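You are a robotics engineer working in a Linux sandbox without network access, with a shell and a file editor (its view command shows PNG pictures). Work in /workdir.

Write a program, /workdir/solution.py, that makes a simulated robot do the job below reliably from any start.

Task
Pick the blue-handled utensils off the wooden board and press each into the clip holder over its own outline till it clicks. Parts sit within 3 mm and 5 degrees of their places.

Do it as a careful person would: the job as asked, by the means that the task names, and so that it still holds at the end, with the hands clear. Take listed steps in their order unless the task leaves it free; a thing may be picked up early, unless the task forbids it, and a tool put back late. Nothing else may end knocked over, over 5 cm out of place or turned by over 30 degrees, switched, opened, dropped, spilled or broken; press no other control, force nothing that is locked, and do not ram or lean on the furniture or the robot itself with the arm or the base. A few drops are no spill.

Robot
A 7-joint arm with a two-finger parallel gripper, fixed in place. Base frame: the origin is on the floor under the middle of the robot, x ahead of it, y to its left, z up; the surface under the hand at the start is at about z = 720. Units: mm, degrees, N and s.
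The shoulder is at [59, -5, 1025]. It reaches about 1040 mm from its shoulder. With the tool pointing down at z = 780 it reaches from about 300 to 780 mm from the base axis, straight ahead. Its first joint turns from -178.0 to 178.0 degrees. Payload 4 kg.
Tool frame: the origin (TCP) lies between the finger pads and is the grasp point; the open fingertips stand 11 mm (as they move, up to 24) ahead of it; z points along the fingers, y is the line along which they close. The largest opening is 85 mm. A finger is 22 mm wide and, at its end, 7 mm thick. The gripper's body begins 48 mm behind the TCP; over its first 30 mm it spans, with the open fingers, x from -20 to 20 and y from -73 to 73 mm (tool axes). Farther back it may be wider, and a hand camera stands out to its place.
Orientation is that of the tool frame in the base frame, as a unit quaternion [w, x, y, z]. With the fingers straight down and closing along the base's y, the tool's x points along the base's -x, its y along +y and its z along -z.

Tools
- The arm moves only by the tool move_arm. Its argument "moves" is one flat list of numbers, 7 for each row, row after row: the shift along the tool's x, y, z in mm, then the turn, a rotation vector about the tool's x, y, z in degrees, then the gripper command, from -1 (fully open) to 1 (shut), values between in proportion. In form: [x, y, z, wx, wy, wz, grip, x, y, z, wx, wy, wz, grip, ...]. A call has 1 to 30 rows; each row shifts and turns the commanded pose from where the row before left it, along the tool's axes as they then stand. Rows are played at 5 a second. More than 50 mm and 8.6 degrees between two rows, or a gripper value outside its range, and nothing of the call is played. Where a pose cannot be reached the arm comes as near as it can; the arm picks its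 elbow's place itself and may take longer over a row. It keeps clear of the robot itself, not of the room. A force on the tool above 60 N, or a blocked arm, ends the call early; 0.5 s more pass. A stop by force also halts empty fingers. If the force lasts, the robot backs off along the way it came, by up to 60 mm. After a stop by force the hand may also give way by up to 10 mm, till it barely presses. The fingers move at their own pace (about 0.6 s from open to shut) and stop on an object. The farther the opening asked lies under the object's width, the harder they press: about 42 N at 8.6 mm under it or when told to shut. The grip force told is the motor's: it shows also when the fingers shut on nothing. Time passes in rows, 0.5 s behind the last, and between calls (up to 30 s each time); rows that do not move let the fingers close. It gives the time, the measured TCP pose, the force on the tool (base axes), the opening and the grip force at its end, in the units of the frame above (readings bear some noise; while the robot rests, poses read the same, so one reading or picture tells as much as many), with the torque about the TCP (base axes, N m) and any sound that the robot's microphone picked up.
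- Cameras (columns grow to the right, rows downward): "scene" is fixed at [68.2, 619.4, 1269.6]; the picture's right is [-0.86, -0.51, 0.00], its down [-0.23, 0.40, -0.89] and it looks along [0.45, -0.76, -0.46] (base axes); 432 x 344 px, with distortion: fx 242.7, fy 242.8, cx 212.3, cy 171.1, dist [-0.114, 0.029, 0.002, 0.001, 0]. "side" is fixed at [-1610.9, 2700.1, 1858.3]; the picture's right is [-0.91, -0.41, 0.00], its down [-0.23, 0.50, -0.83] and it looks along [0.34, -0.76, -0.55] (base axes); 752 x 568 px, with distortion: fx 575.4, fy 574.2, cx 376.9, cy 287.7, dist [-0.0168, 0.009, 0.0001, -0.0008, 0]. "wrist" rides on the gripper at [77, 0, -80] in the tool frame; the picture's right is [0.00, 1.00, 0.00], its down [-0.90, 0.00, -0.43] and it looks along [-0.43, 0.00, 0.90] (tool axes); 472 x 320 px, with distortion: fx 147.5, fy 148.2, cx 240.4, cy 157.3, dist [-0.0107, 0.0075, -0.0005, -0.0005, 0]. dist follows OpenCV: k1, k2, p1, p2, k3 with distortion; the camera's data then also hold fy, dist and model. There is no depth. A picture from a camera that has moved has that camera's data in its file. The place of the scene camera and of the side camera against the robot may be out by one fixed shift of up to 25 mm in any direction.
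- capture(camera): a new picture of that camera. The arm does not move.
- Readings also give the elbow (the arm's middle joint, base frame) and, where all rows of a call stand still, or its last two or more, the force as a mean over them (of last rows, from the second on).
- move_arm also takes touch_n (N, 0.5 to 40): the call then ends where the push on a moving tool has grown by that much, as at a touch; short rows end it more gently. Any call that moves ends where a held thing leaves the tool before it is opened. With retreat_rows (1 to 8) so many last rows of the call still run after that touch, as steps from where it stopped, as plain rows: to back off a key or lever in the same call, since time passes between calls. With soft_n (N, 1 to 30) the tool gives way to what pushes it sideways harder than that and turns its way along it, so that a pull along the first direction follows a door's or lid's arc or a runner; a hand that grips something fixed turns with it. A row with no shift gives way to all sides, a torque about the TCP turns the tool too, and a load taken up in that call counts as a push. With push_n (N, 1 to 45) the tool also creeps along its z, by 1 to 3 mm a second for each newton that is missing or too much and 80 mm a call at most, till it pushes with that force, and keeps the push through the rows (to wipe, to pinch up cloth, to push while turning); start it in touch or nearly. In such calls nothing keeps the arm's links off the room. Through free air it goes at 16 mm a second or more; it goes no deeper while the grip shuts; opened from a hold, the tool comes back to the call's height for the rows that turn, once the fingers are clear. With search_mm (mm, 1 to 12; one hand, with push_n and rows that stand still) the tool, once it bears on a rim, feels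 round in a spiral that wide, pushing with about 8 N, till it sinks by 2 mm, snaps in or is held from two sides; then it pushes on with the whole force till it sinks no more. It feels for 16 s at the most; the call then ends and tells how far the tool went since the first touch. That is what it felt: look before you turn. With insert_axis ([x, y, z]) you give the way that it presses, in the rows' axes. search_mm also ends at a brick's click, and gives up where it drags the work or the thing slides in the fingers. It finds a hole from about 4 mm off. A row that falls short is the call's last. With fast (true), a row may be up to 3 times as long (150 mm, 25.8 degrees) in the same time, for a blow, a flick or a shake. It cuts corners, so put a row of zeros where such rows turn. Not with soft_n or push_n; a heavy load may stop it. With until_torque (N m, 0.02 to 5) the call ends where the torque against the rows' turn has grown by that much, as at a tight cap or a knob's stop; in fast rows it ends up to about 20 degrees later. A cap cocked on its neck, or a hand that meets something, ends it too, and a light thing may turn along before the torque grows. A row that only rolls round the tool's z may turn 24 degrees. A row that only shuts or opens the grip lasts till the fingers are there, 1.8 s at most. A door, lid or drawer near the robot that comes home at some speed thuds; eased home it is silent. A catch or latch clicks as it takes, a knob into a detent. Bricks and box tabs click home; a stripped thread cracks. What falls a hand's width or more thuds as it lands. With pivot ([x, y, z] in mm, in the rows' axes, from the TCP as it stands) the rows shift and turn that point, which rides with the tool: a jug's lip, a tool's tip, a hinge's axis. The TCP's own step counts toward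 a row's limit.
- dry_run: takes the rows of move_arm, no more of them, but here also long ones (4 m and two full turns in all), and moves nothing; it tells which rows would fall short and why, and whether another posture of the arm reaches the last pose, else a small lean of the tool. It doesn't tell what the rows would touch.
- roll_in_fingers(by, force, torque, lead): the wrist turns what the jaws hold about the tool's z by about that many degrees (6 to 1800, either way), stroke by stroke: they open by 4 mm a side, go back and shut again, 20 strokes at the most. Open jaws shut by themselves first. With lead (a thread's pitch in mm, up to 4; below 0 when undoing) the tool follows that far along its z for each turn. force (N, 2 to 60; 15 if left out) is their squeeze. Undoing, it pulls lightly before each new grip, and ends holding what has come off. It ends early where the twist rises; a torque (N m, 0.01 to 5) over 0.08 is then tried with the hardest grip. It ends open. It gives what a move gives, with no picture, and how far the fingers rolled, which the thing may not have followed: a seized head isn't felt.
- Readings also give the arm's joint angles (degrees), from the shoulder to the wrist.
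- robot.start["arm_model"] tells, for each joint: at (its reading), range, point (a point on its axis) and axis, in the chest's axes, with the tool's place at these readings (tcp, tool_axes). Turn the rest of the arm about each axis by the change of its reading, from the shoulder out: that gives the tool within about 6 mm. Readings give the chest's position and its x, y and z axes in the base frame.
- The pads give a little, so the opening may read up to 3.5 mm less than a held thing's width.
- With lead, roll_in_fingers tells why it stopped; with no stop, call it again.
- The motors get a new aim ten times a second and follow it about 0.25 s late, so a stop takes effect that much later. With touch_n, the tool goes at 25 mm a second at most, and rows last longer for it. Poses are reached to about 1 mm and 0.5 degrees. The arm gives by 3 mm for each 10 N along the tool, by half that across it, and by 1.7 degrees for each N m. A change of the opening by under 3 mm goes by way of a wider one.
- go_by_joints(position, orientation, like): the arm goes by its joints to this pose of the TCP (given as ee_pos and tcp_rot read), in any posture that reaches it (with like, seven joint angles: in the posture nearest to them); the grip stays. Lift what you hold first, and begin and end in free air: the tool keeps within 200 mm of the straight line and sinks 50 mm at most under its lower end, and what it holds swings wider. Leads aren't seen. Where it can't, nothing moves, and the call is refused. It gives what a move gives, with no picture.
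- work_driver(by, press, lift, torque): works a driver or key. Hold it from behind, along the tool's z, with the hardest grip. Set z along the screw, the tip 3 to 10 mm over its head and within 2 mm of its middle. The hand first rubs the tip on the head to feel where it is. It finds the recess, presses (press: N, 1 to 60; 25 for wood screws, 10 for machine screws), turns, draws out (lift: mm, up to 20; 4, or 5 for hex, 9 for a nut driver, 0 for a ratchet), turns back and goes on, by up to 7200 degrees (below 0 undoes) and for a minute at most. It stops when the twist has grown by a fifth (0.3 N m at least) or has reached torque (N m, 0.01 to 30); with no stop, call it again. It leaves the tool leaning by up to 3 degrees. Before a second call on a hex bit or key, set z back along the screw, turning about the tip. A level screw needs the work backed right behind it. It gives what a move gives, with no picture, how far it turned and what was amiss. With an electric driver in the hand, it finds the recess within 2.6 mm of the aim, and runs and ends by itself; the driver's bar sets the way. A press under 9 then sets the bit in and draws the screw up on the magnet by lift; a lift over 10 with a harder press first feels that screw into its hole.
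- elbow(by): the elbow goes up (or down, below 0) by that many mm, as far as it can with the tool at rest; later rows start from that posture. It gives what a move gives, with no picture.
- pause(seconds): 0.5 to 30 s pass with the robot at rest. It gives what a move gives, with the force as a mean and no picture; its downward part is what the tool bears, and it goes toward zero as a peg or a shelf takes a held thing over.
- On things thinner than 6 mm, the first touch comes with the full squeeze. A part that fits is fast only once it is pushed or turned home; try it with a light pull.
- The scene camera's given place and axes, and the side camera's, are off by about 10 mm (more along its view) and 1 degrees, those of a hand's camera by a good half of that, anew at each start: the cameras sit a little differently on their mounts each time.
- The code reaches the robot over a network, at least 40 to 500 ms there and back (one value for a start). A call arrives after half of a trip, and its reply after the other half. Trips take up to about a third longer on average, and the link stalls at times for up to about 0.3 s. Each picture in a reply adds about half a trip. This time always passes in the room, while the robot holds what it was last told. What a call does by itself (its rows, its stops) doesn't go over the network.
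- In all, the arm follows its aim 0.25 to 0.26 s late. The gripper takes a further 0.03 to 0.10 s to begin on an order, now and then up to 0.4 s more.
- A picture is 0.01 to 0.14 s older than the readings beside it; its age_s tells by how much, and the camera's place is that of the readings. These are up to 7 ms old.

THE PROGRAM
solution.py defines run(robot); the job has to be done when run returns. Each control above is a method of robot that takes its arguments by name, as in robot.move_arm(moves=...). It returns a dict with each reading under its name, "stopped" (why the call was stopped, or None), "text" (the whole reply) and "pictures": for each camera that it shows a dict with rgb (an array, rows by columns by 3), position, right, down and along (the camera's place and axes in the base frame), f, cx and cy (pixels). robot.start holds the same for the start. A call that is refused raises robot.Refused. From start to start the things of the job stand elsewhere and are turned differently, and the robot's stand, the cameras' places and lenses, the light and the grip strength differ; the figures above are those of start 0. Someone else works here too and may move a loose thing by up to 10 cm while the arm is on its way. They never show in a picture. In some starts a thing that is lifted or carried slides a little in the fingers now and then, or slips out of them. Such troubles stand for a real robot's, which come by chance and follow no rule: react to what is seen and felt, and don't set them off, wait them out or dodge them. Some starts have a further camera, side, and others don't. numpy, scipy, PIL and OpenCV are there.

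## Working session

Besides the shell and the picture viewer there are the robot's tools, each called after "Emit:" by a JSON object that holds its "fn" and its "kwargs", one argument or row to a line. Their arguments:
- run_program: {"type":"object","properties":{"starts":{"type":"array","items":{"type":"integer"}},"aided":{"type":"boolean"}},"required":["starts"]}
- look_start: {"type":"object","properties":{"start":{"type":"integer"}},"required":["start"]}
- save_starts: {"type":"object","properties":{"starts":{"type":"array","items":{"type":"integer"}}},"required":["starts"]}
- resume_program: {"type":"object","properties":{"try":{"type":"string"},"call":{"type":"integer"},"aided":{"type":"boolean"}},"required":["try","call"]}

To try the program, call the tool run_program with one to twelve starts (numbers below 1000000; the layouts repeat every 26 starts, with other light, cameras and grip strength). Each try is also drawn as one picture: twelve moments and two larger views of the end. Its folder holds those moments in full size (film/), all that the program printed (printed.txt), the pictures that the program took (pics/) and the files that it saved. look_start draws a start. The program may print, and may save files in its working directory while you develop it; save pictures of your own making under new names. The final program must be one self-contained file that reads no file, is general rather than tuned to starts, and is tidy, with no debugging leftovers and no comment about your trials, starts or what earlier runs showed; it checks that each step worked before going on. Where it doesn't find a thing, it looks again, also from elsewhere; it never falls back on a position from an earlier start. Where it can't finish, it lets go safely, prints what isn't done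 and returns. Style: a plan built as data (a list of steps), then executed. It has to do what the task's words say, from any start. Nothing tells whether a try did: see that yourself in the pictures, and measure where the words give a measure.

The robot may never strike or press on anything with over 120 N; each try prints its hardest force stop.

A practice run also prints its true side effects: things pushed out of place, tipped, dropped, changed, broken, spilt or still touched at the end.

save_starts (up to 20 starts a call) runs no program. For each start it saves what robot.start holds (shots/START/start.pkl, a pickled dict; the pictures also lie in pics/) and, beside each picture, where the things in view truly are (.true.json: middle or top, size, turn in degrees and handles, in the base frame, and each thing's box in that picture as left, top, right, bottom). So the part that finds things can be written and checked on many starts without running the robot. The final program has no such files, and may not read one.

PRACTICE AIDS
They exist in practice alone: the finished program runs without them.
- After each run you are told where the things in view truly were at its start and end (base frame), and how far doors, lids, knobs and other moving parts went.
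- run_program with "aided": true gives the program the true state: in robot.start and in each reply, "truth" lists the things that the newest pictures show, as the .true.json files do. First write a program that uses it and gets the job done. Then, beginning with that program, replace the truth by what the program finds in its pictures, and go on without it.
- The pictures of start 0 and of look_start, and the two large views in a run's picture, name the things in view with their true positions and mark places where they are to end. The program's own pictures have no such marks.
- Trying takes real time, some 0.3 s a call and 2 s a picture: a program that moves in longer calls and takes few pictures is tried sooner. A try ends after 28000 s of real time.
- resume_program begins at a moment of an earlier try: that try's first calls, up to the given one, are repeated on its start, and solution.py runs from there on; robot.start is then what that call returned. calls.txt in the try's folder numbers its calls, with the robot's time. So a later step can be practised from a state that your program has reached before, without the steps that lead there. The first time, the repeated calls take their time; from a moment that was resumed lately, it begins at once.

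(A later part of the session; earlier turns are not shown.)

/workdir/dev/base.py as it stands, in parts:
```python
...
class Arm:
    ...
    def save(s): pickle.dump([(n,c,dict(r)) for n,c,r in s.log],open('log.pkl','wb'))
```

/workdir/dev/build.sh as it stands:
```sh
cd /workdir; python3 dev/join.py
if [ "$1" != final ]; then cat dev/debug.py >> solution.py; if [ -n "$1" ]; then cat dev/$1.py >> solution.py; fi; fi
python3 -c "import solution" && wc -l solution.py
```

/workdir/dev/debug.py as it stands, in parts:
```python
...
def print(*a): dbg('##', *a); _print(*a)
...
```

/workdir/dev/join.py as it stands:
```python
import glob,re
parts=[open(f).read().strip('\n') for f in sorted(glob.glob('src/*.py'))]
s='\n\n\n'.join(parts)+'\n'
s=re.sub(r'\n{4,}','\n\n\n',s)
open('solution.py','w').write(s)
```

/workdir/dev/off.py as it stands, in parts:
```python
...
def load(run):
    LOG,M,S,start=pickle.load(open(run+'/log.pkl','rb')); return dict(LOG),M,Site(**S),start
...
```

Emit:
{"fn": "run_program", "kwargs": {
  "starts": [157,158,160,161,163,165,166,167,169,170,173,176]
}}

```text
start 157: the program ran to its end; ended at 316 s after 184 calls; force stops 0; side effects: none; picture: runs/041_start157/film.png
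truly, at the start (base frame, mm): blue-handled portion scoop middle [525.0, 8.0, 735.0], turned 78.0 degrees; blue-handled basting brush middle [620.0, 254.0, 740.0], turned 88.0 degrees; blue-handled whisk middle [631.0, 102.0, 747.0], turned 93.0 degrees; blue-handled lemon reamer middle [609.0, -488.0, 749.0], turned -87.0 degrees; blue-handled meat mallet middle [625.0, -413.0, 744.0], turned 92.0 degrees; small end plug middle [533.0, 359.0, 735.0], turned 0.0 degrees; rinse nozzle middle [579.0, 359.0, 735.0], turned 0.0 degrees; rinse nozzle middle [625.0, 359.0, 735.0], turned 0.0 degrees; rinse nozzle middle [533.0, 411.0, 735.0], turned 0.0 degrees; rinse nozzle block middle [579.0, 385.0, 726.0], turned -90.0 degrees; long wooden board middle [660.0, -115.0, 726.0], turned -90.0 degrees; small end plug middle [579.0, 411.0, 735.0], turned 0.0 degrees; red-handled portion scoop middle [795.0, 160.0, 741.0], turned 4.0 degrees; rinse nozzle middle [625.0, 411.0, 735.0], turned 0.0 degrees; utensil clip holder middle [625.0, -205.0, 750.0], turned -90.0 degrees
truly, at the end (base frame, mm): blue-handled portion scoop middle [612.0, -85.0, 758.0], turned -90.0 degrees; blue-handled basting brush middle [617.0, -145.0, 764.0], turned -90.0 degrees; blue-handled whisk middle [627.0, -205.0, 764.0], turned -90.0 degrees; blue-handled lemon reamer middle [605.0, -265.0, 764.0], turned -90.0 degrees; blue-handled meat mallet middle [617.0, -325.0, 764.0], turned -90.0 degrees; utensil clip holder middle [625.0, -205.0, 750.0], turned -90.0 degrees; long wooden board middle [660.0, -115.0, 726.0], turned -90.0 degrees; dessert fork middle [802.0, -160.0, 742.0], turned 93.0 degrees; soup spoon middle [795.0, -410.0, 738.0], turned 84.0 degrees; red-handled portion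 scoop middle [795.0, 160.0, 741.0], turned 4.0 degrees
All five utensils sit in their clips.

start 158: the program ran to its end; ended at 431 s after 252 calls; force stops 0; side effects: none; picture: runs/041_start158/film.png
truly, at the start (base frame, mm): blue-handled portion scoop middle [615.0, 278.0, 741.0], turned -87.0 degrees; blue-handled basting brush middle [620.0, 354.0, 740.0], turned 88.0 degrees; blue-handled whisk middle [631.0, 202.0, 747.0], turned 93.0 degrees; blue-handled lemon reamer middle [594.0, -442.0, 737.0], turned 93.0 degrees; blue-handled meat mallet middle [625.0, -313.0, 744.0], turned 92.0 degrees; utensil clip holder middle [625.0, -105.0, 750.0], turned -90.0 degrees; long wooden board middle [660.0, -15.0, 726.0], turned -90.0 degrees; dessert fork middle [802.0, -60.0, 742.0], turned 93.0 degrees; red-handled portion scoop middle [795.0, 260.0, 741.0], turned 4.0 degrees
truly, at the end (base frame, mm): blue-handled portion scoop middle [612.0, 15.0, 758.0], turned -90.0 degrees; blue-handled basting brush middle [617.0, -45.0, 764.0], turned -90.0 degrees; blue-handled whisk middle [626.0, -105.0, 764.0], turned -90.0 degrees; blue-handled lemon reamer middle [605.0, -165.0, 764.0], turned -90.0 degrees; blue-handled meat mallet middle [617.0, -225.0, 764.0], turned -90.0 degrees; utensil clip holder middle [625.0, -105.0, 750.0], turned -90.0 degrees; long wooden board middle [660.0, -15.0, 726.0], turned -90.0 degrees; dessert fork middle [802.0, -60.0, 742.0], turned 93.0 degrees; soup spoon middle [795.0, -310.0, 738.0], turned 84.0 degrees; red-handled portion scoop middle [795.0, 260.0, 741.0], turned 4.0 degrees
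seat the basting brush: the arm stopped on its way (stopped in row 29: the held thing left the tool; the commanded pose is now the measured one)
All five utensils sit in their clips.

start 160: the program ran to its end; ended at 1768 s after 843 calls; force stops 0; side effects: none; picture: runs/041_start160/film.png
truly, at the start (base frame, mm): blue-handled portion scoop middle [615.0, 428.0, 741.0], turned -87.0 degrees; blue-handled basting brush middle [620.0, 504.0, 740.0], turned 88.0 degrees; blue-handled whisk middle [631.0, 352.0, 747.0], turned 93.0 degrees; blue-handled lemon reamer middle [658.0, -313.0, 737.0], turned -89.0 degrees; blue-handled meat mallet middle [625.0, -163.0, 744.0], turned 92.0 degrees; long wooden board middle [660.0, 135.0, 726.0], turned -90.0 degrees; utensil clip holder middle [625.0, 45.0, 750.0], turned -90.0 degrees; red-handled portion scoop middle [795.0, 410.0, 741.0], turned 4.0 degrees
truly, at the end (base frame, mm): blue-handled portion scoop middle [610.0, 165.0, 758.0], turned -90.0 degrees; blue-handled basting brush middle [615.0, 104.0, 764.0], turned -90.0 degrees; blue-handled whisk middle [624.0, 44.0, 764.0], turned -90.0 degrees; blue-handled lemon reamer middle [603.0, -15.0, 764.0], turned -90.0 degrees; blue-handled meat mallet middle [615.0, -75.0, 764.0], turned -90.0 degrees; utensil clip holder middle [623.0, 45.0, 750.0], turned -90.0 degrees; long wooden board middle [660.0, 135.0, 726.0], turned -90.0 degrees; dessert fork middle [802.0, 90.0, 742.0], turned 93.0 degrees; soup spoon middle [795.0, -160.0, 738.0], turned 84.0 degrees; red-handled portion scoop middle [795.0, 410.0, 741.0], turned 4.0 degrees
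seat the whisk: the handle is not between the fingers
seat the whisk: the arm stopped on its way (stopped in row 22: the held thing left the tool; the commanded pose is now the measured one)
seat the whisk: the arm stopped on its way (stopped in row 21: the held thing left the tool; the commanded pose is now the measured one)
seat the whisk: it did not click
seat the whisk: the arm stopped on its way (stopped in row 10: the held thing left the tool; the commanded pose is now the measured one)
seat the lemon reamer: the handle is not between the fingers
seat the meat mallet: the handle is not between the fingers
seat the whisk: it did not click
All five utensils sit in their clips.

start 161: the program ran to its end; ended at 606 s after 280 calls; force stops 0; side effects: none; picture: runs/041_start161/film.png
truly, at the start (base frame, mm): blue-handled portion scoop middle [565.0, 178.0, 741.0], turned -87.0 degrees; blue-handled basting brush middle [570.0, 254.0, 740.0], turned 88.0 degrees; blue-handled whisk middle [470.0, 29.0, 742.0], turned 97.0 degrees; blue-handled lemon reamer middle [559.0, -488.0, 749.0], turned -87.0 degrees; blue-handled meat mallet middle [575.0, -413.0, 744.0], turned 92.0 degrees; utensil clip holder middle [575.0, -205.0, 750.0], turned -90.0 degrees
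truly, at the end (base frame, mm): blue-handled portion scoop middle [562.0, -85.0, 758.0], turned -90.0 degrees; blue-handled basting brush middle [567.0, -145.0, 764.0], turned -90.0 degrees; blue-handled whisk middle [577.0, -205.0, 764.0], turned -90.0 degrees; blue-handled lemon reamer middle [555.0, -265.0, 764.0], turned -90.0 degrees; blue-handled meat mallet middle [567.0, -325.0, 764.0], turned -90.0 degrees; utensil clip holder middle [575.0, -205.0, 750.0], turned -90.0 degrees; long wooden board middle [610.0, -115.0, 726.0], turned -90.0 degrees; dessert fork middle [752.0, -160.0, 742.0], turned 93.0 degrees; soup spoon middle [745.0, -410.0, 738.0], turned 84.0 degrees; red-handled portion scoop middle [745.0, 160.0, 741.0], turned 4.0 degrees
seat the basting brush: it has been moved
seat the meat mallet: the arm stopped on its way (stopped in row 8: the held thing left the tool; the commanded pose is now the measured one)
All five utensils sit in their clips.

start 163: the program ran to its end; ended at 293 s after 183 calls; force stops 0; side effects: none; picture: runs/041_start163/film.png
truly, at the start (base frame, mm): blue-handled portion scoop middle [615.0, 228.0, 741.0], turned -87.0 degrees; blue-handled basting brush middle [644.0, 295.0, 740.0], turned -88.0 degrees; blue-handled whisk middle [356.0, -16.0, 735.0], turned 81.0 degrees; blue-handled lemon reamer middle [609.0, -438.0, 749.0], turned -87.0 degrees; blue-handled meat mallet middle [625.0, -363.0, 744.0], turned 92.0 degrees; long wooden board middle [660.0, -65.0, 726.0], turned -90.0 degrees; utensil clip holder middle [625.0, -155.0, 750.0], turned -90.0 degrees
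truly, at the end (base frame, mm): blue-handled portion scoop middle [612.0, -35.0, 758.0], turned -90.0 degrees; blue-handled basting brush middle [617.0, -95.0, 764.0], turned -90.0 degrees; blue-handled whisk middle [627.0, -155.0, 764.0], turned -90.0 degrees; blue-handled lemon reamer middle [605.0, -215.0, 764.0], turned -90.0 degrees; blue-handled meat mallet middle [617.0, -275.0, 764.0], turned -90.0 degrees; utensil clip holder middle [625.0, -155.0, 750.0], turned -90.0 degrees; long wooden board middle [660.0, -65.0, 726.0], turned -90.0 degrees; dessert fork middle [802.0, -110.0, 742.0], turned 93.0 degrees; soup spoon middle [795.0, -360.0, 738.0], turned 84.0 degrees; red-handled portion scoop middle [795.0, 210.0, 741.0], turned 4.0 degrees
All five utensils sit in their clips.

start 165: the program ran to its end; ended at 334 s after 183 calls; force stops 0; side effects: none; picture: runs/041_start165/film.png
truly, at the start (base frame, mm): blue-handled portion scoop middle [565.0, 278.0, 741.0], turned -87.0 degrees; blue-handled basting brush middle [495.0, 378.0, 740.0], turned 81.0 degrees; blue-handled whisk middle [581.0, 202.0, 747.0], turned 93.0 degrees; blue-handled lemon reamer middle [559.0, -388.0, 749.0], turned -87.0 degrees; blue-handled meat mallet middle [575.0, -313.0, 744.0], turned 92.0 degrees; utensil clip holder middle [575.0, -105.0, 750.0], turned -90.0 degrees; long wooden board middle [610.0, -15.0, 726.0], turned -90.0 degrees
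truly, at the end (base frame, mm): blue-handled portion scoop middle [562.0, 15.0, 758.0], turned -90.0 degrees; blue-handled basting brush middle [567.0, -45.0, 764.0], turned -90.0 degrees; blue-handled whisk middle [577.0, -105.0, 764.0], turned -90.0 degrees; blue-handled lemon reamer middle [555.0, -165.0, 764.0], turned -90.0 degrees; blue-handled meat mallet middle [567.0, -225.0, 764.0], turned -90.0 degrees; utensil clip holder middle [575.0, -105.0, 750.0], turned -90.0 degrees; long wooden board middle [610.0, -15.0, 726.0], turned -90.0 degrees; dessert fork middle [752.0, -60.0, 742.0], turned 93.0 degrees; soup spoon middle [745.0, -310.0, 738.0], turned 84.0 degrees; red-handled portion scoop middle [745.0, 260.0, 741.0], turned 4.0 degrees
All five utensils sit in their clips.

start 166: the program ran to its end; ended at 507 s after 235 calls; force stops 0; side effects: none; picture: runs/041_start166/film.png
truly, at the start (base frame, mm): blue-handled portion scoop middle [665.0, 378.0, 741.0], turned -87.0 degrees; blue-handled basting brush middle [670.0, 454.0, 740.0], turned 88.0 degrees; blue-handled whisk middle [532.0, 220.0, 741.0], turned 103.0 degrees; blue-handled lemon reamer middle [659.0, -288.0, 749.0], turned -87.0 degrees; blue-handled meat mallet middle [675.0, -213.0, 744.0], turned 92.0 degrees; utensil clip holder middle [675.0, -5.0, 750.0], turned -90.0 degrees; long wooden board middle [710.0, 85.0, 726.0], turned -90.0 degrees
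truly, at the end (base frame, mm): blue-handled portion scoop middle [662.0, 115.0, 758.0], turned -90.0 degrees; blue-handled basting brush middle [667.0, 55.0, 764.0], turned -90.0 degrees; blue-handled whisk middle [677.0, -5.0, 764.0], turned -90.0 degrees; blue-handled lemon reamer middle [655.0, -65.0, 764.0], turned -90.0 degrees; blue-handled meat mallet middle [667.0, -125.0, 764.0], turned -90.0 degrees; utensil clip holder middle [675.0, -5.0, 750.0], turned -90.0 degrees; long wooden board middle [710.0, 85.0, 726.0], turned -90.0 degrees; dessert fork middle [852.0, 40.0, 742.0], turned 93.0 degrees; soup spoon middle [845.0, -210.0, 738.0], turned 84.0 degrees; red-handled portion scoop middle [845.0, 360.0, 741.0], turned 4.0 degrees
seat the whisk: it has been moved
All five utensils sit in their clips.

start 167: the program ran to its end; ended at 335 s after 186 calls; force stops 0; side effects: none; picture: runs/041_start167/film.png
truly, at the start (base frame, mm): blue-handled portion scoop middle [615.0, 328.0, 741.0], turned -87.0 degrees; blue-handled basting brush middle [620.0, 404.0, 740.0], turned 88.0 degrees; blue-handled whisk middle [438.0, 175.0, 741.0], turned 102.0 degrees; blue-handled lemon reamer middle [609.0, -338.0, 749.0], turned -87.0 degrees; blue-handled meat mallet middle [625.0, -263.0, 744.0], turned 92.0 degrees; small end plug middle [533.0, 509.0, 735.0], turned 0.0 degrees
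truly, at the end (base frame, mm): blue-handled portion scoop middle [612.0, 65.0, 758.0], turned -90.0 degrees; blue-handled basting brush middle [617.0, 5.0, 764.0], turned -90.0 degrees; blue-handled whisk middle [627.0, -55.0, 764.0], turned -90.0 degrees; blue-handled lemon reamer middle [605.0, -115.0, 764.0], turned -89.0 degrees; blue-handled meat mallet middle [617.0, -175.0, 764.0], turned -90.0 degrees; utensil clip holder middle [625.0, -55.0, 750.0], turned -90.0 degrees; long wooden board middle [660.0, 35.0, 726.0], turned -90.0 degrees; dessert fork middle [802.0, -10.0, 742.0], turned 93.0 degrees; soup spoon middle [795.0, -260.0, 738.0], turned 84.0 degrees; red-handled portion scoop middle [795.0, 310.0, 741.0], turned 4.0 degrees
All five utensils sit in their clips.

start 169: the program ran to its end; ended at 504 s after 280 calls; force stops 0; side effects: none; picture: runs/041_start169/film.png
truly, at the start (base frame, mm): blue-handled portion scoop middle [627.0, -146.0, 735.0], turned 3.0 degrees; blue-handled basting brush middle [598.0, -467.0, 740.0], turned 51.0 degrees; blue-handled whisk middle [624.0, -338.0, 747.0], turned 48.0 degrees; blue-handled lemon reamer middle [141.0, -755.0, 741.0], turned 61.0 degrees; blue-handled meat mallet middle [256.0, -699.0, 744.0], turned 47.0 degrees; small end plug middle [737.0, -87.0, 735.0], turned -45.0 degrees; rinse nozzle middle [774.0, -51.0, 735.0], turned -45.0 degrees; rinse nozzle middle [769.0, -120.0, 735.0], turned -45.0 degrees; rinse nozzle block middle [788.0, -102.0, 726.0], turned -135.0 degrees; small end plug middle [806.0, -83.0, 735.0], turned -45.0 degrees; rinse nozzle middle [802.0, -152.0, 735.0], turned -45.0 degrees; rinse nozzle middle [839.0, -116.0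, 735.0], turned -45.0 degrees
truly, at the end (base frame, mm): blue-handled portion scoop middle [479.0, -457.0, 758.0], turned -135.0 degrees; blue-handled basting brush middle [440.0, -503.0, 764.0], turned -135.0 degrees; blue-handled whisk middle [405.0, -552.0, 764.0], turned -135.0 degrees; blue-handled lemon reamer middle [347.0, -579.0, 764.0], turned -135.0 degrees; blue-handled meat mallet middle [313.0, -630.0, 764.0], turned -135.0 degrees; utensil clip holder middle [403.0, -551.0, 750.0], turned -135.0 degrees; long wooden board middle [492.0, -512.0, 726.0], turned -135.0 degrees; dessert fork middle [560.0, -645.0, 742.0], turned 48.0 degrees; soup spoon middle [379.0, -817.0, 738.0], turned 39.0 degrees; red-handled portion scoop middle [781.0, -414.0, 741.0], turned -41.0 degrees
seat the whisk: the handle is not between the fingers
All five utensils sit in their clips.

start 170: the program ran to its end; ended at 393 s after 233 calls; force stops 0; side effects: none; picture: runs/041_start170/film.png
truly, at the start (base frame, mm): blue-handled portion scoop middle [665.0, 328.0, 741.0], turned -87.0 degrees; blue-handled basting brush middle [580.0, 401.0, 740.0], turned -93.0 degrees; blue-handled whisk middle [681.0, 252.0, 747.0], turned 93.0 degrees; blue-handled lemon reamer middle [659.0, -338.0, 749.0], turned -87.0 degrees; blue-handled meat mallet middle [675.0, -263.0, 744.0], turned 92.0 degrees; utensil clip holder middle [675.0, -55.0, 750.0], turned -90.0 degrees; long wooden board middle [710.0, 35.0, 726.0], turned -90.0 degrees; dessert fork middle [852.0, -10.0, 742.0], turned 93.0 degrees; soup spoon middle [845.0, -260.0, 738.0], turned 84.0 degrees
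truly, at the end (base frame, mm): blue-handled portion scoop middle [662.0, 65.0, 758.0], turned -90.0 degrees; blue-handled basting brush middle [667.0, 5.0, 764.0], turned -90.0 degrees; blue-handled whisk middle [677.0, -55.0, 764.0], turned -90.0 degrees; blue-handled lemon reamer middle [655.0, -115.0, 764.0], turned -90.0 degrees; blue-handled meat mallet middle [667.0, -175.0, 764.0], turned -90.0 degrees; utensil clip holder middle [675.0, -55.0, 750.0], turned -90.0 degrees; long wooden board middle [710.0, 35.0, 726.0], turned -90.0 degrees; dessert fork middle [852.0, -10.0, 742.0], turned 93.0 degrees; soup spoon middle [845.0, -260.0, 738.0], turned 84.0 degrees; red-handled portion scoop middle [845.0, 310.0, 741.0], turned 4.0 degrees
seat the lemon reamer: the handle is not between the fingers
All five utensils sit in their clips.

start 173: the program ran to its end; ended at 301 s after 182 calls; force stops 0; side effects: none; picture: runs/041_start173/film.png
truly, at the start (base frame, mm): blue-handled portion scoop middle [665.0, 228.0, 741.0], turned -87.0 degrees; blue-handled basting brush middle [670.0, 304.0, 740.0], turned 88.0 degrees; blue-handled whisk middle [681.0, 152.0, 747.0], turned 93.0 degrees; blue-handled lemon reamer middle [659.0, -438.0, 749.0], turned -87.0 degrees; blue-handled meat mallet middle [675.0, -363.0, 744.0], turned 92.0 degrees; small end plug middle [583.0, 409.0, 735.0], turned 0.0 degrees; rinse nozzle block middle [629.0, 435.0, 726.0], turned -90.0 degrees; small end plug middle [629.0, 461.0, 735.0], turned 0.0 degrees; rinse nozzle middle [675.0, 409.0, 735.0], turned 0.0 degrees
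truly, at the end (base frame, mm): blue-handled portion scoop middle [662.0, -35.0, 758.0], turned -90.0 degrees; blue-handled basting brush middle [667.0, -95.0, 764.0], turned -90.0 degrees; blue-handled whisk middle [676.0, -155.0, 764.0], turned -90.0 degrees; blue-handled lemon reamer middle [655.0, -215.0, 764.0], turned -90.0 degrees; blue-handled meat mallet middle [667.0, -275.0, 764.0], turned -90.0 degrees; utensil clip holder middle [675.0, -155.0, 750.0], turned -90.0 degrees; long wooden board middle [710.0, -65.0, 726.0], turned -90.0 degrees; dessert fork middle [852.0, -110.0, 742.0], turned 93.0 degrees; soup spoon middle [845.0, -360.0, 738.0], turned 84.0 degrees; red-handled portion scoop middle [845.0, 210.0, 741.0], turned 4.0 degrees
All five utensils sit in their clips.

start 176: the program ran to its end; ended at 331 s after 184 calls; force stops 0; side effects: none; picture: runs/041_start176/film.png
truly, at the start (base frame, mm): blue-handled portion scoop middle [665.0, 328.0, 741.0], turned -87.0 degrees; blue-handled basting brush middle [670.0, 404.0, 740.0], turned 88.0 degrees; blue-handled whisk middle [681.0, 252.0, 747.0], turned 93.0 degrees; blue-handled lemon reamer middle [659.0, -338.0, 749.0], turned -87.0 degrees; blue-handled meat mallet middle [675.0, -263.0, 744.0], turned 92.0 degrees; utensil clip holder middle [675.0, -55.0, 750.0], turned -90.0 degrees; long wooden board middle [710.0, 35.0, 726.0], turned -90.0 degrees
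truly, at the end (base frame, mm): blue-handled portion scoop middle [662.0, 65.0, 758.0], turned -90.0 degrees; blue-handled basting brush middle [667.0, 5.0, 764.0], turned -90.0 degrees; blue-handled whisk middle [677.0, -55.0, 764.0], turned -90.0 degrees; blue-handled lemon reamer middle [655.0, -115.0, 764.0], turned -90.0 degrees; blue-handled meat mallet middle [667.0, -175.0, 764.0], turned -89.0 degrees; utensil clip holder middle [675.0, -55.0, 750.0], turned -90.0 degrees; long wooden board middle [710.0, 35.0, 726.0], turned -90.0 degrees; dessert fork middle [852.0, -10.0, 742.0], turned 93.0 degrees; soup spoon middle [845.0, -260.0, 738.0], turned 84.0 degrees; red-handled portion scoop middle [845.0, 310.0, 741.0], turned 4.0 degrees
All five utensils sit in their clips.
```

View /workdir/runs/041_start160/film.png

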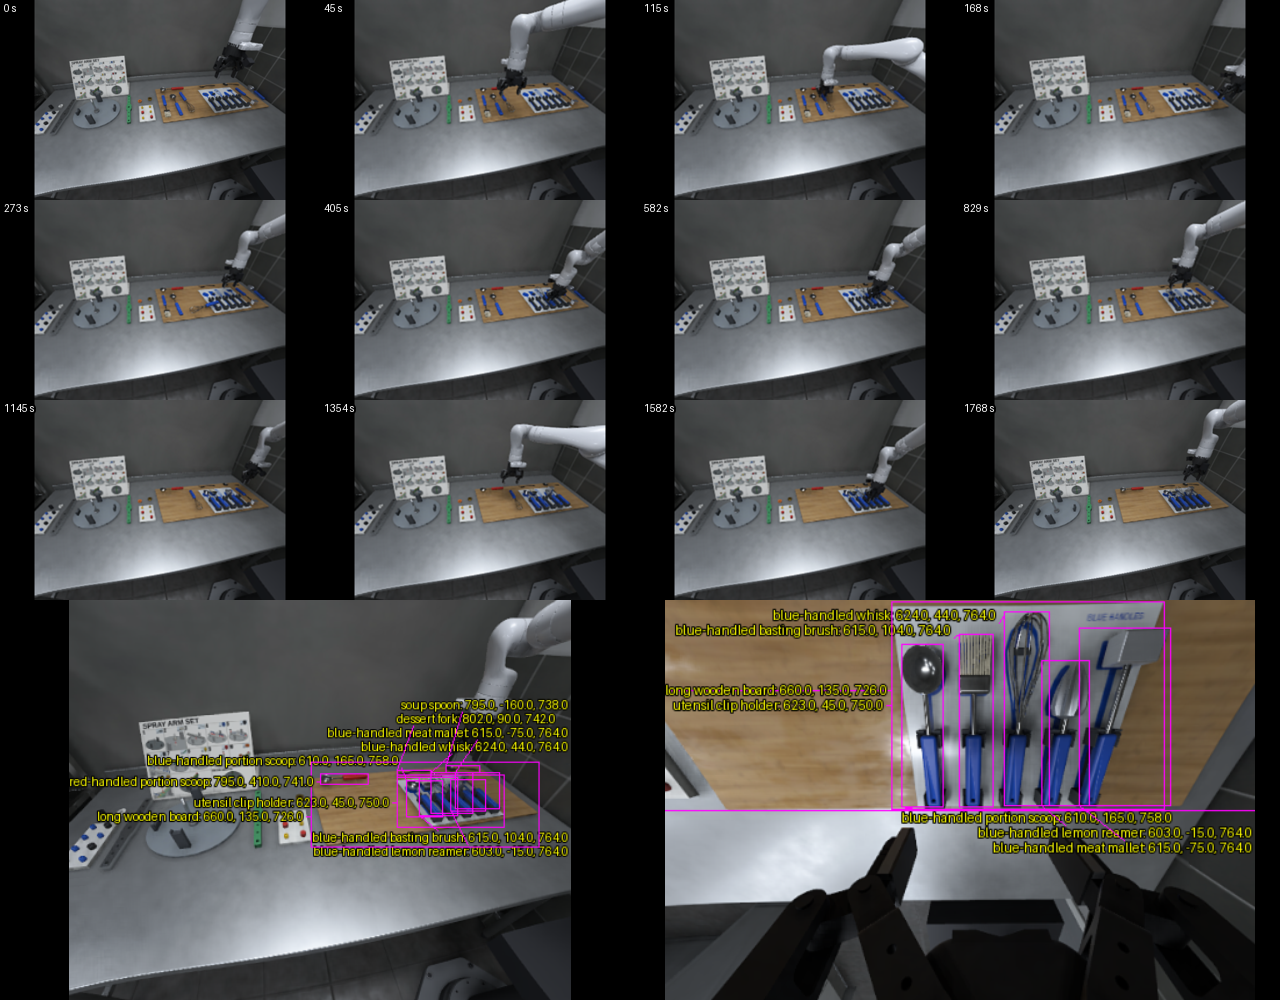

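```bash
cd /workdir; ls runs/041_start160; ls runs/041_start160/pics | wc -l; head -5 runs/041_start160/calls.txt | cut -c1-250; wc runs/041_start160/calls.txt; grep -nE 'left the tool|snap|pop|thud' runs/041_start160/calls.txt | cut -c1-220 | head -60
```

```text
calls.txt
film
film.png
pics
printed.txt
solution.py
468
1 0.3 s capture
2 13.5 s go_by_joints
3 15.0 s move_arm
4 15.5 s capture
5 19.2 s go_by_joints
  843  3372 17736 runs/041_start160/calls.txt
```

```bash
cd /workdir; ls runs/041_start160/pics | head -6; ls runs/041_start160/pics | tail -4; cat runs/041_start160/pics/$(ls runs/041_start160/pics | grep json | sed -n 40p) | head -c 900; echo; python3 - <<'E'
import json,glob,numpy as np
calls=[l.split() for l in open('runs/041_start160/calls.txt')]
caps=[c for c in calls if c[3]=='capture']
fs=sorted(f for f in glob.glob('runs/041_start160/pics/*wrist.json'))
print(len(caps),len(fs))
off=len(fs)-len(caps)
out=[]
for f,c in zip(fs[off:],caps):
    j=json.load(open(f)); p=np.array(j['position'])
    if p[2]<925: out.append(f"{f.split('/')[-1][:3]} c{c[0]} t{c[1]} {p.round().astype(int).tolist()}")
print(' | '.join(out))
E
```

```text
000_scene.json
000_scene.png
000_side.json
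000_side.png
000_wrist.json
000_wrist.png
896_wrist.json
896_wrist.png
898_wrist.json
898_wrist.png
{"position": [578.6, 303.4, 942.2], "right": [-0.0415, 0.9991, 0.0042], "down": [0.8712, 0.0341, 0.4897], "along": [0.4892, 0.024, -0.8719], "f": 147.5, "cx": 240.4, "cy": 157.3, "fy": 148.2, "dist": [-0.0107, 0.0075, -0.0005, -0.0005, 0], "model": "radial", "age_s": 0.11}
231 232
055 c44 t110.3 [603, 350, 880] | 117 c96 t232.3 [605, 349, 880] | 121 c100 t239.9 [607, 349, 859] | 168 c142 t338.5 [546, 268, 904] | 173 c146 t346.2 [546, 270, 884] | 175 c148 t352.4 [636, 45, 891] | 198 c169 t386.3 [631, 45, 893] | 270 c236 t536.2 [601, 206, 906] | 274 c240 t543.8 [600, 207, 887] | 276 c242 t548.4 [640, 44, 889] | 299 c263 t582.1 [640, 43, 883] | 311 c275 t601.4 [642, 44, 878] | 372 c332 t722.7 [643, 266, 885] | 376 c336 t730.3 [644, 266, 864] | 425 c383 t842.8 [638, 134, 896] | 429 c387 t850.3 [638, 134, 877] | 439 c396 t874.5 [525, 437, 910] | 441 c398 t877.1 [526, 527, 922] | 446 c403 t892.2 [555, 496, 856] | 450 c407 t899.8 [570, 501, 838] | 453 c410 t909.2 [662, 105, 864] | 465 c421 t928.0 [676, 105, 875] | 474 c430 t945.4 [644, 430, 886] | 478 c434 t953.3 [644, 428, 864] | 480 c436 t957.2 [643, 163, 877] | 492 c447 t976.2 [652, 166, 888] | 495 c450 t982.3 [718, -152, 912] | 501 c456 t996.0 [696, -244, 861] | 543 c496 t1084.0 [708, -147, 910] | 550 c503 t1098.7 [685, -250, 866] | 554 c507 t1106.7 [686, -268, 850] | 556 c509 t1111.1 [645, -15, 880] | 572 c525 t1137.7 [648, -16, 895] | 582 c534 t1157.4 [598, -164, 885] | 636 c587 t1269.2 [600, -164, 885] | 641 c591 t1276.9 [599, -163, 864] | 644 c594 t1286.1 [640, -78, 882] | 654 c604 t1303.7 [654, -74, 894] | 688 c637 t1369.0 [626, 278, 886] | 692 c641 t1376.6 [624, 278, 864] | 695 c644 t1386.0 [645, 43, 879] | 708 c657 t1407.0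 [649, 45, 872] | 731 c679 t1442.3 [651, 43, 878] | 759 c707 t1492.7 [631, -17, 925] | 791 c738 t1554.0 [642, 265, 885] | 795 c742 t1561.5 [641, 266, 867] | 797 c744 t1565.3 [646, 46, 883] | 820 c766 t1600.7 [644, 45, 882] | 852 c798 t1660.1 [565, 212, 899] | 857 c802 t1668.0 [565, 245, 891] | 869 c814 t1715.8 [521, 372, 912] | 871 c816 t1718.4 [609, 373, 912] | 874 c819 t1724.0 [565, 353, 884] | 878 c823 t1731.8 [565, 353, 866] | 880 c825 t1737.4 [645, 46, 882] | 893 c837 t1758.0 [650, 44, 896]
```

```bash
cd /workdir; python3 - <<'E'
from PIL import Image, ImageDraw
ids=[274,276,299,311,692,695,708,731,797,820,878,880]
W,H=300,250
m=Image.new('RGB',(W*4*1,H*3))
for k,i in enumerate(ids):
    im=Image.open(f'runs/041_start160/pics/{i:03d}_wrist.png').convert('RGB').crop((120,60,360,260)).resize((W,H),Image.LANCZOS)
    ImageDraw.Draw(im).text((4,4),str(i),fill=(255,255,0))
    m.paste(im,(W*(k%4),H*(k//4)))
m.save('tmp/m160.png')
E
sed -n '242,290p;644,690p' runs/041_start160/calls.txt | awk '{printf "%s:%s%s ", $1,$2,substr($4,1,1)}'
```

```text
242:548.4c 243:550.2m 244:551.8m 245:553.3m 246:555.8m 247:557.3m 248:558.8m 249:560.4m 250:561.9m 251:563.4m 252:565.0m 253:566.5m 254:568.0m 255:569.5m 256:571.0m 257:572.6m 258:574.5m 259:576.1m 260:577.7m 261:579.2m 262:581.7m 263:582.1c 264:584.0m 265:585.6m 266:588.1m 267:589.7m 268:591.3m 269:592.8m 270:594.3m 271:595.8m 272:597.3m 273:598.8m 274:601.0m 275:601.4c 276:603.3m 277:604.9m 278:606.6m 279:609.2m 280:610.7m 281:612.2m 282:613.7m 283:615.3m 284:616.8m 285:618.4m 286:619.9m 287:621.4m 288:623.0m 289:626.3m 290:629.2m 644:1386.0c 645:1388.0m 646:1389.5m 647:1392.0m 648:1393.5m 649:1395.1m 650:1396.6m 651:1398.2m 652:1399.7m 653:1401.3m 654:1402.9m 655:1404.4m 656:1406.6m 657:1407.0c 658:1408.9m 659:1410.4m 660:1412.0m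 661:1414.5m 662:1416.0m 663:1417.6m 664:1419.1m 665:1420.7m 666:1422.2m 667:1423.7m 668:1425.2m 669:1426.8m 670:1428.3m 671:1429.8m 672:1431.3m 673:1432.8m 674:1434.7m 675:1436.3m 676:1437.8m 677:1439.3m 678:1441.8m 679:1442.3c 680:1444.2m 681:1445.8m 682:1447.3m 683:1449.9m 684:1451.4m 685:1453.0m 686:1454.5m 687:1456.1m 688:1457.6m 689:1459.1m 690:1460.6m 
```

View /workdir/tmp/m160.png

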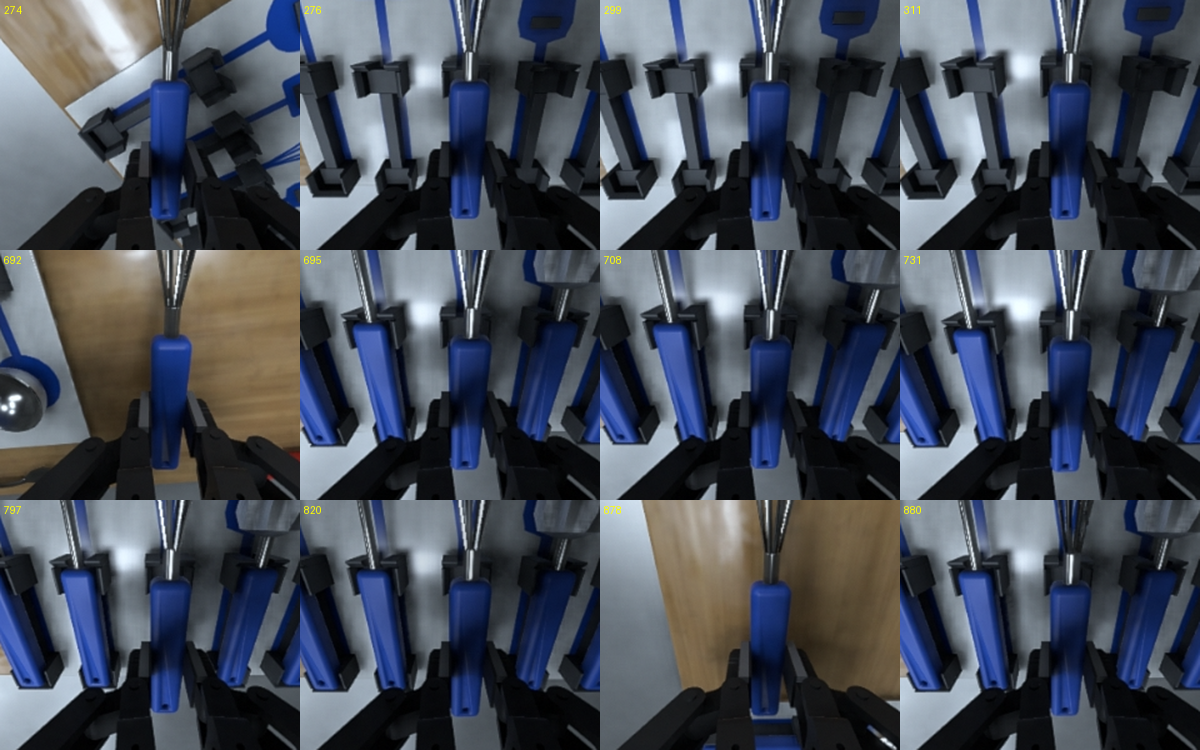

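```bash
cd /workdir; sh dev/build.sh; sed -n '600,616p' runs/041_start160/calls.txt | awk '{printf "%s:%s%s ", $1,$2,substr($4,1,1)}'
```

```text
1438 solution.py
600:1296.7m 601:1298.2m 602:1300.4m 603:1303.1m 604:1303.7c 605:1306.1m 606:1307.7m 607:1308.1c 608:1310.3m 609:1310.8c 610:1315.4m 611:1316.5m 612:1316.9c 613:1319.5m 614:1319.9c 615:1322.5m 616:1323.0c 
```

Emit:
{"fn": "resume_program", "kwargs": {
  "try": "041_start160",
  "call": 609,
  "aided": true
}}

```text
start 160: the program ran to its end; ended at 2341 s after 530 calls; force stops 0; side effects: none; picture: runs/042_start160/film.png
truly, at the start (base frame, mm): blue-handled portion scoop middle [615.0, 428.0, 741.0], turned -87.0 degrees; blue-handled basting brush middle [620.0, 504.0, 740.0], turned 88.0 degrees; blue-handled whisk middle [631.0, 352.0, 747.0], turned 93.0 degrees; blue-handled lemon reamer middle [658.0, -313.0, 737.0], turned -89.0 degrees; blue-handled meat mallet middle [625.0, -163.0, 744.0], turned 92.0 degrees; long wooden board middle [660.0, 135.0, 726.0], turned -90.0 degrees; utensil clip holder middle [625.0, 45.0, 750.0], turned -90.0 degrees; red-handled portion scoop middle [795.0, 410.0, 741.0], turned 4.0 degrees
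truly, at the end (base frame, mm): blue-handled portion scoop middle [610.0, 166.0, 786.0], turned -90.0 degrees; blue-handled basting brush middle [616.0, 105.0, 764.0], turned -90.0 degrees; blue-handled whisk middle [626.0, 165.0, 763.0], turned 91.0 degrees; blue-handled lemon reamer middle [619.0, -13.0, 777.0], turned -98.0 degrees; blue-handled meat mallet middle [614.0, -76.0, 766.0], turned -90.0 degrees; utensil clip holder middle [624.0, 45.0, 750.0], turned -90.0 degrees; long wooden board middle [660.0, 135.0, 726.0], turned -90.0 degrees; dessert fork middle [802.0, 90.0, 742.0], turned 93.0 degrees; soup spoon middle [795.0, -160.0, 738.0], turned 84.0 degrees; red-handled portion scoop middle [795.0, 410.0, 741.0], turned 4.0 degrees
seat the whisk: it is not in sight
seat the whisk: it is not in sight
seat the whisk: it is not in sight
seat the whisk: it is not in sight
seat the whisk: it is not in sight
seat the whisk: it is not in sight
seat the whisk: it is not in sight
seat the whisk: it is not in sight
seat the whisk: it is not in sight
seat the whisk: it is not in sight
seat the whisk: it is not in sight
seat the whisk: it is not in sight
seat the whisk: it is not in sight
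seat the whisk: it is not in sight
seat the whisk: it is not in sight
Not seated: whisk
```

Emit:
{"fn": "run_program", "kwargs": {
  "starts": [160],
  "aided": true
}}

```text
start 160: the program ran to its end; ended at 780 s after 365 calls; force stops 0; side effects: none; picture: runs/043_start160/film.png
truly, at the start (base frame, mm): blue-handled portion scoop middle [615.0, 428.0, 741.0], turned -87.0 degrees; blue-handled basting brush middle [620.0, 504.0, 740.0], turned 88.0 degrees; blue-handled whisk middle [631.0, 352.0, 747.0], turned 93.0 degrees; blue-handled lemon reamer middle [658.0, -313.0, 737.0], turned -89.0 degrees; blue-handled meat mallet middle [625.0, -163.0, 744.0], turned 92.0 degrees; long wooden board middle [660.0, 135.0, 726.0], turned -90.0 degrees; utensil clip holder middle [625.0, 45.0, 750.0], turned -90.0 degrees; red-handled portion scoop middle [795.0, 410.0, 741.0], turned 4.0 degrees
truly, at the end (base frame, mm): blue-handled portion scoop middle [612.0, 165.0, 758.0], turned -90.0 degrees; blue-handled basting brush middle [617.0, 105.0, 764.0], turned -90.0 degrees; blue-handled whisk middle [627.0, 45.0, 764.0], turned -90.0 degrees; blue-handled lemon reamer middle [605.0, -15.0, 764.0], turned -90.0 degrees; blue-handled meat mallet middle [617.0, -75.0, 764.0], turned -90.0 degrees; utensil clip holder middle [625.0, 45.0, 750.0], turned -90.0 degrees; long wooden board middle [660.0, 135.0, 726.0], turned -90.0 degrees; dessert fork middle [802.0, 90.0, 742.0], turned 93.0 degrees; soup spoon middle [795.0, -160.0, 738.0], turned 84.0 degrees; red-handled portion scoop middle [795.0, 410.0, 741.0], turned 4.0 degrees
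seat the whisk: the arm stopped on its way (stopped in row 8: the held thing left the tool; the commanded pose is now the measured one)
seat the whisk: the arm stopped on its way (stopped in row 7: the held thing left the tool; the commanded pose is now the measured one)
seat the meat mallet: the arm stopped on its way (stopped in row 8: the held thing left the tool; the commanded pose is now the measured one)
All five utensils sit in their clips.
```

```bash
cd /workdir; head -12 runs/042_start160/dbg.txt | cut -c1-200; echo; ls -d runs/04[3-9]*; cut -c1-170 runs/043_start160/dbg.txt | head -150
```

```text
[17] holder [623.6  44.7 739.3] 0.0 mount [-12.2   4.8  -2.5   0.3   0.4   0.4] board (36,87,-7 h0 p0 r0) [174. 405.] 11s
[22] sits meat mallet True
[22] sits lemon reamer True
[22] sits whisk False
[22] sits portion scoop True
[22] sits basting brush True
premarked {'meat mallet', 'lemon reamer', 'portion scoop', 'basting brush'}
[39] survey {} walls ['(36,-383,-19 h-90 p0 r0)'] board (36,89,-7 h0 p0 r0) [174.  407.2] 8s
## seat the whisk: it is not in sight
[52] holder again [623.3  44.8 739.3] 0.0 mount [-12.2   4.8  -2.5   0.3   0.4   0.4]
[73] survey {} walls ['(36,-380,-19 h-90 p0 r0)'] board (36,89,-7 h0 p0 r0) [173.2 407.2] 13s
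## seat the whisk: it is not in sight

runs/043_start160
[17] holder [624.4  44.7 739.2] 0.0 mount [-11.    4.4  -2.9   0.2   0.2   0.3] board (35,76,-7 h0 p0 r0) [173.2 393.8] 9s
[34] survey {'mallet': '(52,-206,4 h-178 p1 r0)', 'reamer': '(-7,-358,-4 h-0 p4 r0)', 'whisk': '(66,310,5 h-177 p3 r0)', 'brush': '(46,458,1 h178 p-1 r-0)', 'scoop': '(-5
[39] inspect whisk True (66,310,5 h-177 p2 r0) 3s
   grasp [ 1.2  0.  16.5 -0.   4.   0. ] 36 0s
[47] held [  0.2   0.  -15.3   0.   -4.8  -0. ] share 0.87 w 22.0 err [ 2.9 -0.7 -2.2] [42.0, 228.0, 42.0] 4
   [48] stop: stopped in row 8: the held thing left the tool; the commande  [625.  329.1 838.5] F [-0.4 -0.8  0.1] M [0.03, 0.01, 0.03] w 0.0 
## seat the whisk: the arm stopped on its way (stopped in row 8: the held thing left the tool; the commanded pose is now the measured one)
[65] holder again [624.5  44.6 739.2] 0.1 mount [-11.    4.4  -2.9   0.2   0.2   0.3]
[86] survey {'mallet': '(52,-206,4 h-178 p2 r-0)', 'reamer': '(-7,-359,-5 h0 p6 r-0)', 'whisk': '(51,306,8 h-174 p3 r-0)', 'brush': '(48,457,2 h178 p-1 r-0)', 'scoop': '(
[92] inspect whisk True (51,306,6 h-174 p2 r0) 3s
   grasp [16.   0.  17.1 -0.   0.  -0. ] 36 0s
[101] held [-14.   -0.  -12.4 -45.   -3.1  -1.3] share 0.74 w 23.3 err [ 4.8 -2.1  2.6] [42.0, 228.0, 42.0] 46
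   [102] stop: stopped in row 7: the held thing left the tool; the commande  [625.6 348.3 838. ] F [-0.1  0.4  0.3] M [-0.02, -0.02, 0.0] w 0.2 
## seat the whisk: the arm stopped on its way (stopped in row 7: the held thing left the tool; the commanded pose is now the measured one)
[119] holder again [624.5  44.6 739.2] 0.0 mount [-11.    4.4  -2.9   0.2   0.2   0.3]
[136] survey {'mallet': '(52,-206,3 h-178 p1 r0)', 'reamer': '(-7,-359,-4 h-0 p5 r0)', 'whisk': '(39,311,5 h180 p3 r0)', 'brush': '(46,458,1 h178 p-1 r-0)', 'scoop': '(-5
[142] inspect whisk True (38,311,5 h180 p3 r-0) 2s
   grasp [ 0.   0.  16.5 -0.  -0.   0. ] 36 0s
[151] held [  1.2   0.  -17.5  -0.   -2.6  -0. ] share 0.91 w 22.1 err [ 2.4  0.2 -1.1] [42.0, 228.0, 42.0] 4
[154] held [  0.8   0.  -16.   -0.   -2.9  -0. ] share 0.93 w 22.1 err [ 1.8 -0.4  5.8] [42.0, 228.0, 42.0] 2
   [160] stop: None snap [566.2  44.9 783. ] F [ 1.4 -0.5  3.6] M [-0.02, -0.46, 0.0] w 22.1 
   [161] stop: None  [566.2  44.9 783. ] F [1.  0.1 8.7] M [0.02, -0.39, 0.01] w 22.1 
[161] pressed True [ 1.9  0.3  3.3 -0.  -0.7 -0. ] F [-0.  -0.9  7.8]
[164] sits whisk True
[170] inspect basting brush True (45,457,2 h178 p-1 r0) 3s
   grasp [ 4.7  1.2 16.3 -4.  16.   0. ] 36 4s
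[178] held [  0.7   0.  -20.4  -0.  -14.4  -0. ] share 0.81 w 22.5 err [ 2.4  1.1 -3.1] [38.0, 209.0, 17.0] 1
[181] held [  2.9   0.  -15.4  -0.  -18.1  -0. ] share 0.77 w 22.5 err [5.7 0.3 4.5] [38.0, 209.0, 17.0] 4
   [185] stop: stopped in row 8: the force on the tool changed by as much a  [568.9 106.3 788.2] F [ 1.  -0.9  0.8] M [0.0, 0.04, 0.01] w 22.5 
[187] held [  1.8   0.  -17.   -0.  -16.3  -0. ] share 0.79 w 22.5 err [3.8 1.2 2.4] [38.0, 209.0, 17.0] 3
   [194] stop: None snap [570.8 105.2 782.4] F [2.3 1.2 2.6] M [-0.27, -0.14, -0.03] w 22.4 
   [195] stop: None  [570.8 105.4 782.2] F [1.5 0.  6.5] M [-0.32, -0.13, -0.07] w 22.4 
   [196] stop: None  [570.8 105.3 782.1] F [-0.1 -1.1  9. ] M [-0.28, -0.08, -0.04] w 22.4 
[196] pressed True [ 3.5  0.   1.5 -0.5 -0.6  0.3] F [ 0.  -0.   9.8]
[199] sits basting brush True
[204] inspect portion scoop True (-57,381,6 h3 p2 r-0) 2s
   grasp [ 0.   0.  16.5 -0.  -0.  -0. ] 36 0s
[212] held [ -1.5   0.  -17.7  -0.   -3.   -0. ] share 1.0 w 21.9 err [ 0.2 -0.4  4.6] [48.0, 199.0, 28.0] 4
[214] held [ -1.2   0.  -17.7  -0.   -2.8  -0. ] share 0.97 w 21.9 err [-0.8  0.6  5. ] [48.0, 199.0, 28.0] 1
   [223] stop: None snap [566.9 165.1 781.2] F [1.3 1.2 3.6] M [-0.1, 0.21, 0.02] w 21.9 
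   [224] stop: None  [566.9 165.2 780.9] F [-0.5 -0.2  5.6] M [0.0, 0.32, -0.01] w 21.9 
[224] pressed True [ 0.3 -0.3 -0.4  0.2  0.4  0.2] F [-0.7  0.1  6.2]
[227] sits portion scoop True
[232] inspect lemon reamer True (-6,-358,-5 h0 p4 r-0) 3s
   grasp [  0.    8.9  16.8 -28.    0.   -0. ] 29 3s
[240] held [  0.3   0.  -19.5  25.   -3.7   0.8] share 0.75 w 23.7 err [ 1.   0.2 -0.4] [42.0, 184.0, 42.0] 5
   [242] stop: stopped in row 9: the force on the tool changed by as much a  [625.2 275.5 764. ] F [ 0.3 -0.5  0. ] M [-0.02, -0.03, -0.01] w 23.7 
[245] set down (1,250,68 h-2 p-0 r155) 0s
[250] inspect lemon reamer True (0,221,7 h-1 p4 r0) 2s
   grasp [ 0.   0.  16.5 -0.  -0.  -0. ] 36 0s
[259] held [  0.2   0.  -16.3   0.   -4.3  -0. ] share 0.89 w 23.4 err [ 0.4 -0.3  0.1] [42.0, 184.0, 42.0] 10
[261] held [  0.6   0.  -12.6  -0.   -7.7  -0. ] share 0.85 w 22.7 err [ 0.9 -0.6  5.2] [42.0, 184.0, 42.0] 9
   [268] stop: None  [566.7 -15.7 781.4] F [-2.3  0.9  5.6] M [0.0, -0.16, -0.04] w 22.7 
   [269] stop: None snap [566.5 -15.4 779.4] F [-0.6  1.2  6.5] M [-0.13, -0.09, 0.01] w 21.9 
[269] pressed True [ 1.   0.5  3.1 -0.  -0.6 -0.1] F [-2.1  1.7  6.4]
[272] sits lemon reamer True
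[277] inspect meat mallet True (50,-206,5 h-178 p1 r-0) 1s
   grasp [-0.   0.  16.5 -0.   0.   0. ] 36 0s
[285] held [  1.1   0.  -18.2  -0.   -0.6  -0. ] share 0.99 w 21.7 err [ 2.  -0.7  0.2] [44.0, 208.0, 28.0] 2
   [286] stop: stopped in row 8: the held thing left the tool; the commande  [ 625.1 -100.1  840. ] F [ 0.  -0.1  0.1] M [-0.01, -0.01, -0.01] w 0.1 
## seat the meat mallet: the arm stopped on its way (stopped in row 8: the held thing left the tool; the commanded pose is now the measured one)
[303] holder again [624.3  44.6 739.2] 0.1 mount [-11.    4.4  -2.9   0.2   0.2   0.3]
[324] survey {'mallet': '(64,-192,4 h-175 p2 r0)'} walls ['(35,-382,-19 h-90 p0 r0)'] board (35,90,-7 h-0 p0 r0) [173.2 408. ] 12s
[330] inspect meat mallet True (62,-193,4 h-175 p1 r-0) 2s
   grasp [-0.   0.  16.5 -0.  -0.  -0. ] 36 0s
[338] held [ -0.5   0.  -16.4   0.   -0.   -0. ] share 0.93 w 21.9 err [ 1.9  1.2 -1.4] [44.0, 208.0, 28.0] 2
[341] held [ -0.2   0.  -11.1  -0.   -5.   -0. ] share 0.89 w 21.9 err [ 2.4 -0.1  8.6] [44.0, 208.0, 28.0] 1
   [345] stop: stopped in row 6: the force on the tool changed by as much a  [567.4 -75.8 787.4] F [0.7 0.7 0.6] M [-0.03, 0.06, 0.0] w 21.9 
[347] held [ -1.5   0.  -14.4  -0.   -2.5  -0. ] share 0.98 w 21.9 err [ 0.7 -0.1  2.9] [44.0, 208.0, 28.0] 3
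   [355] stop: None snap [567.5 -75.3 780. ] F [-1.4  1.4  4.4] M [-0.16, 0.0, 0.01] w 21.9 
   [356] stop: None  [567.5 -75.3 780. ] F [-1.6  3.4  7.4] M [-0.13, 0.08, 0.01] w 21.9 
[356] pressed True [ 1.1  1.2  2.   0.2 -0.5 -0.2] F [-2.5  2.4  8.4]
[359] sits meat mallet True
[364] sits lemon reamer True
[364] sits basting brush True
[364] sits portion scoop True
[364] sits meat mallet True
[364] sits whisk True
## All five utensils sit in their clips.
calls 365 time 779.8 cpu 126 max J3 48.8 elbow-wall 219
```

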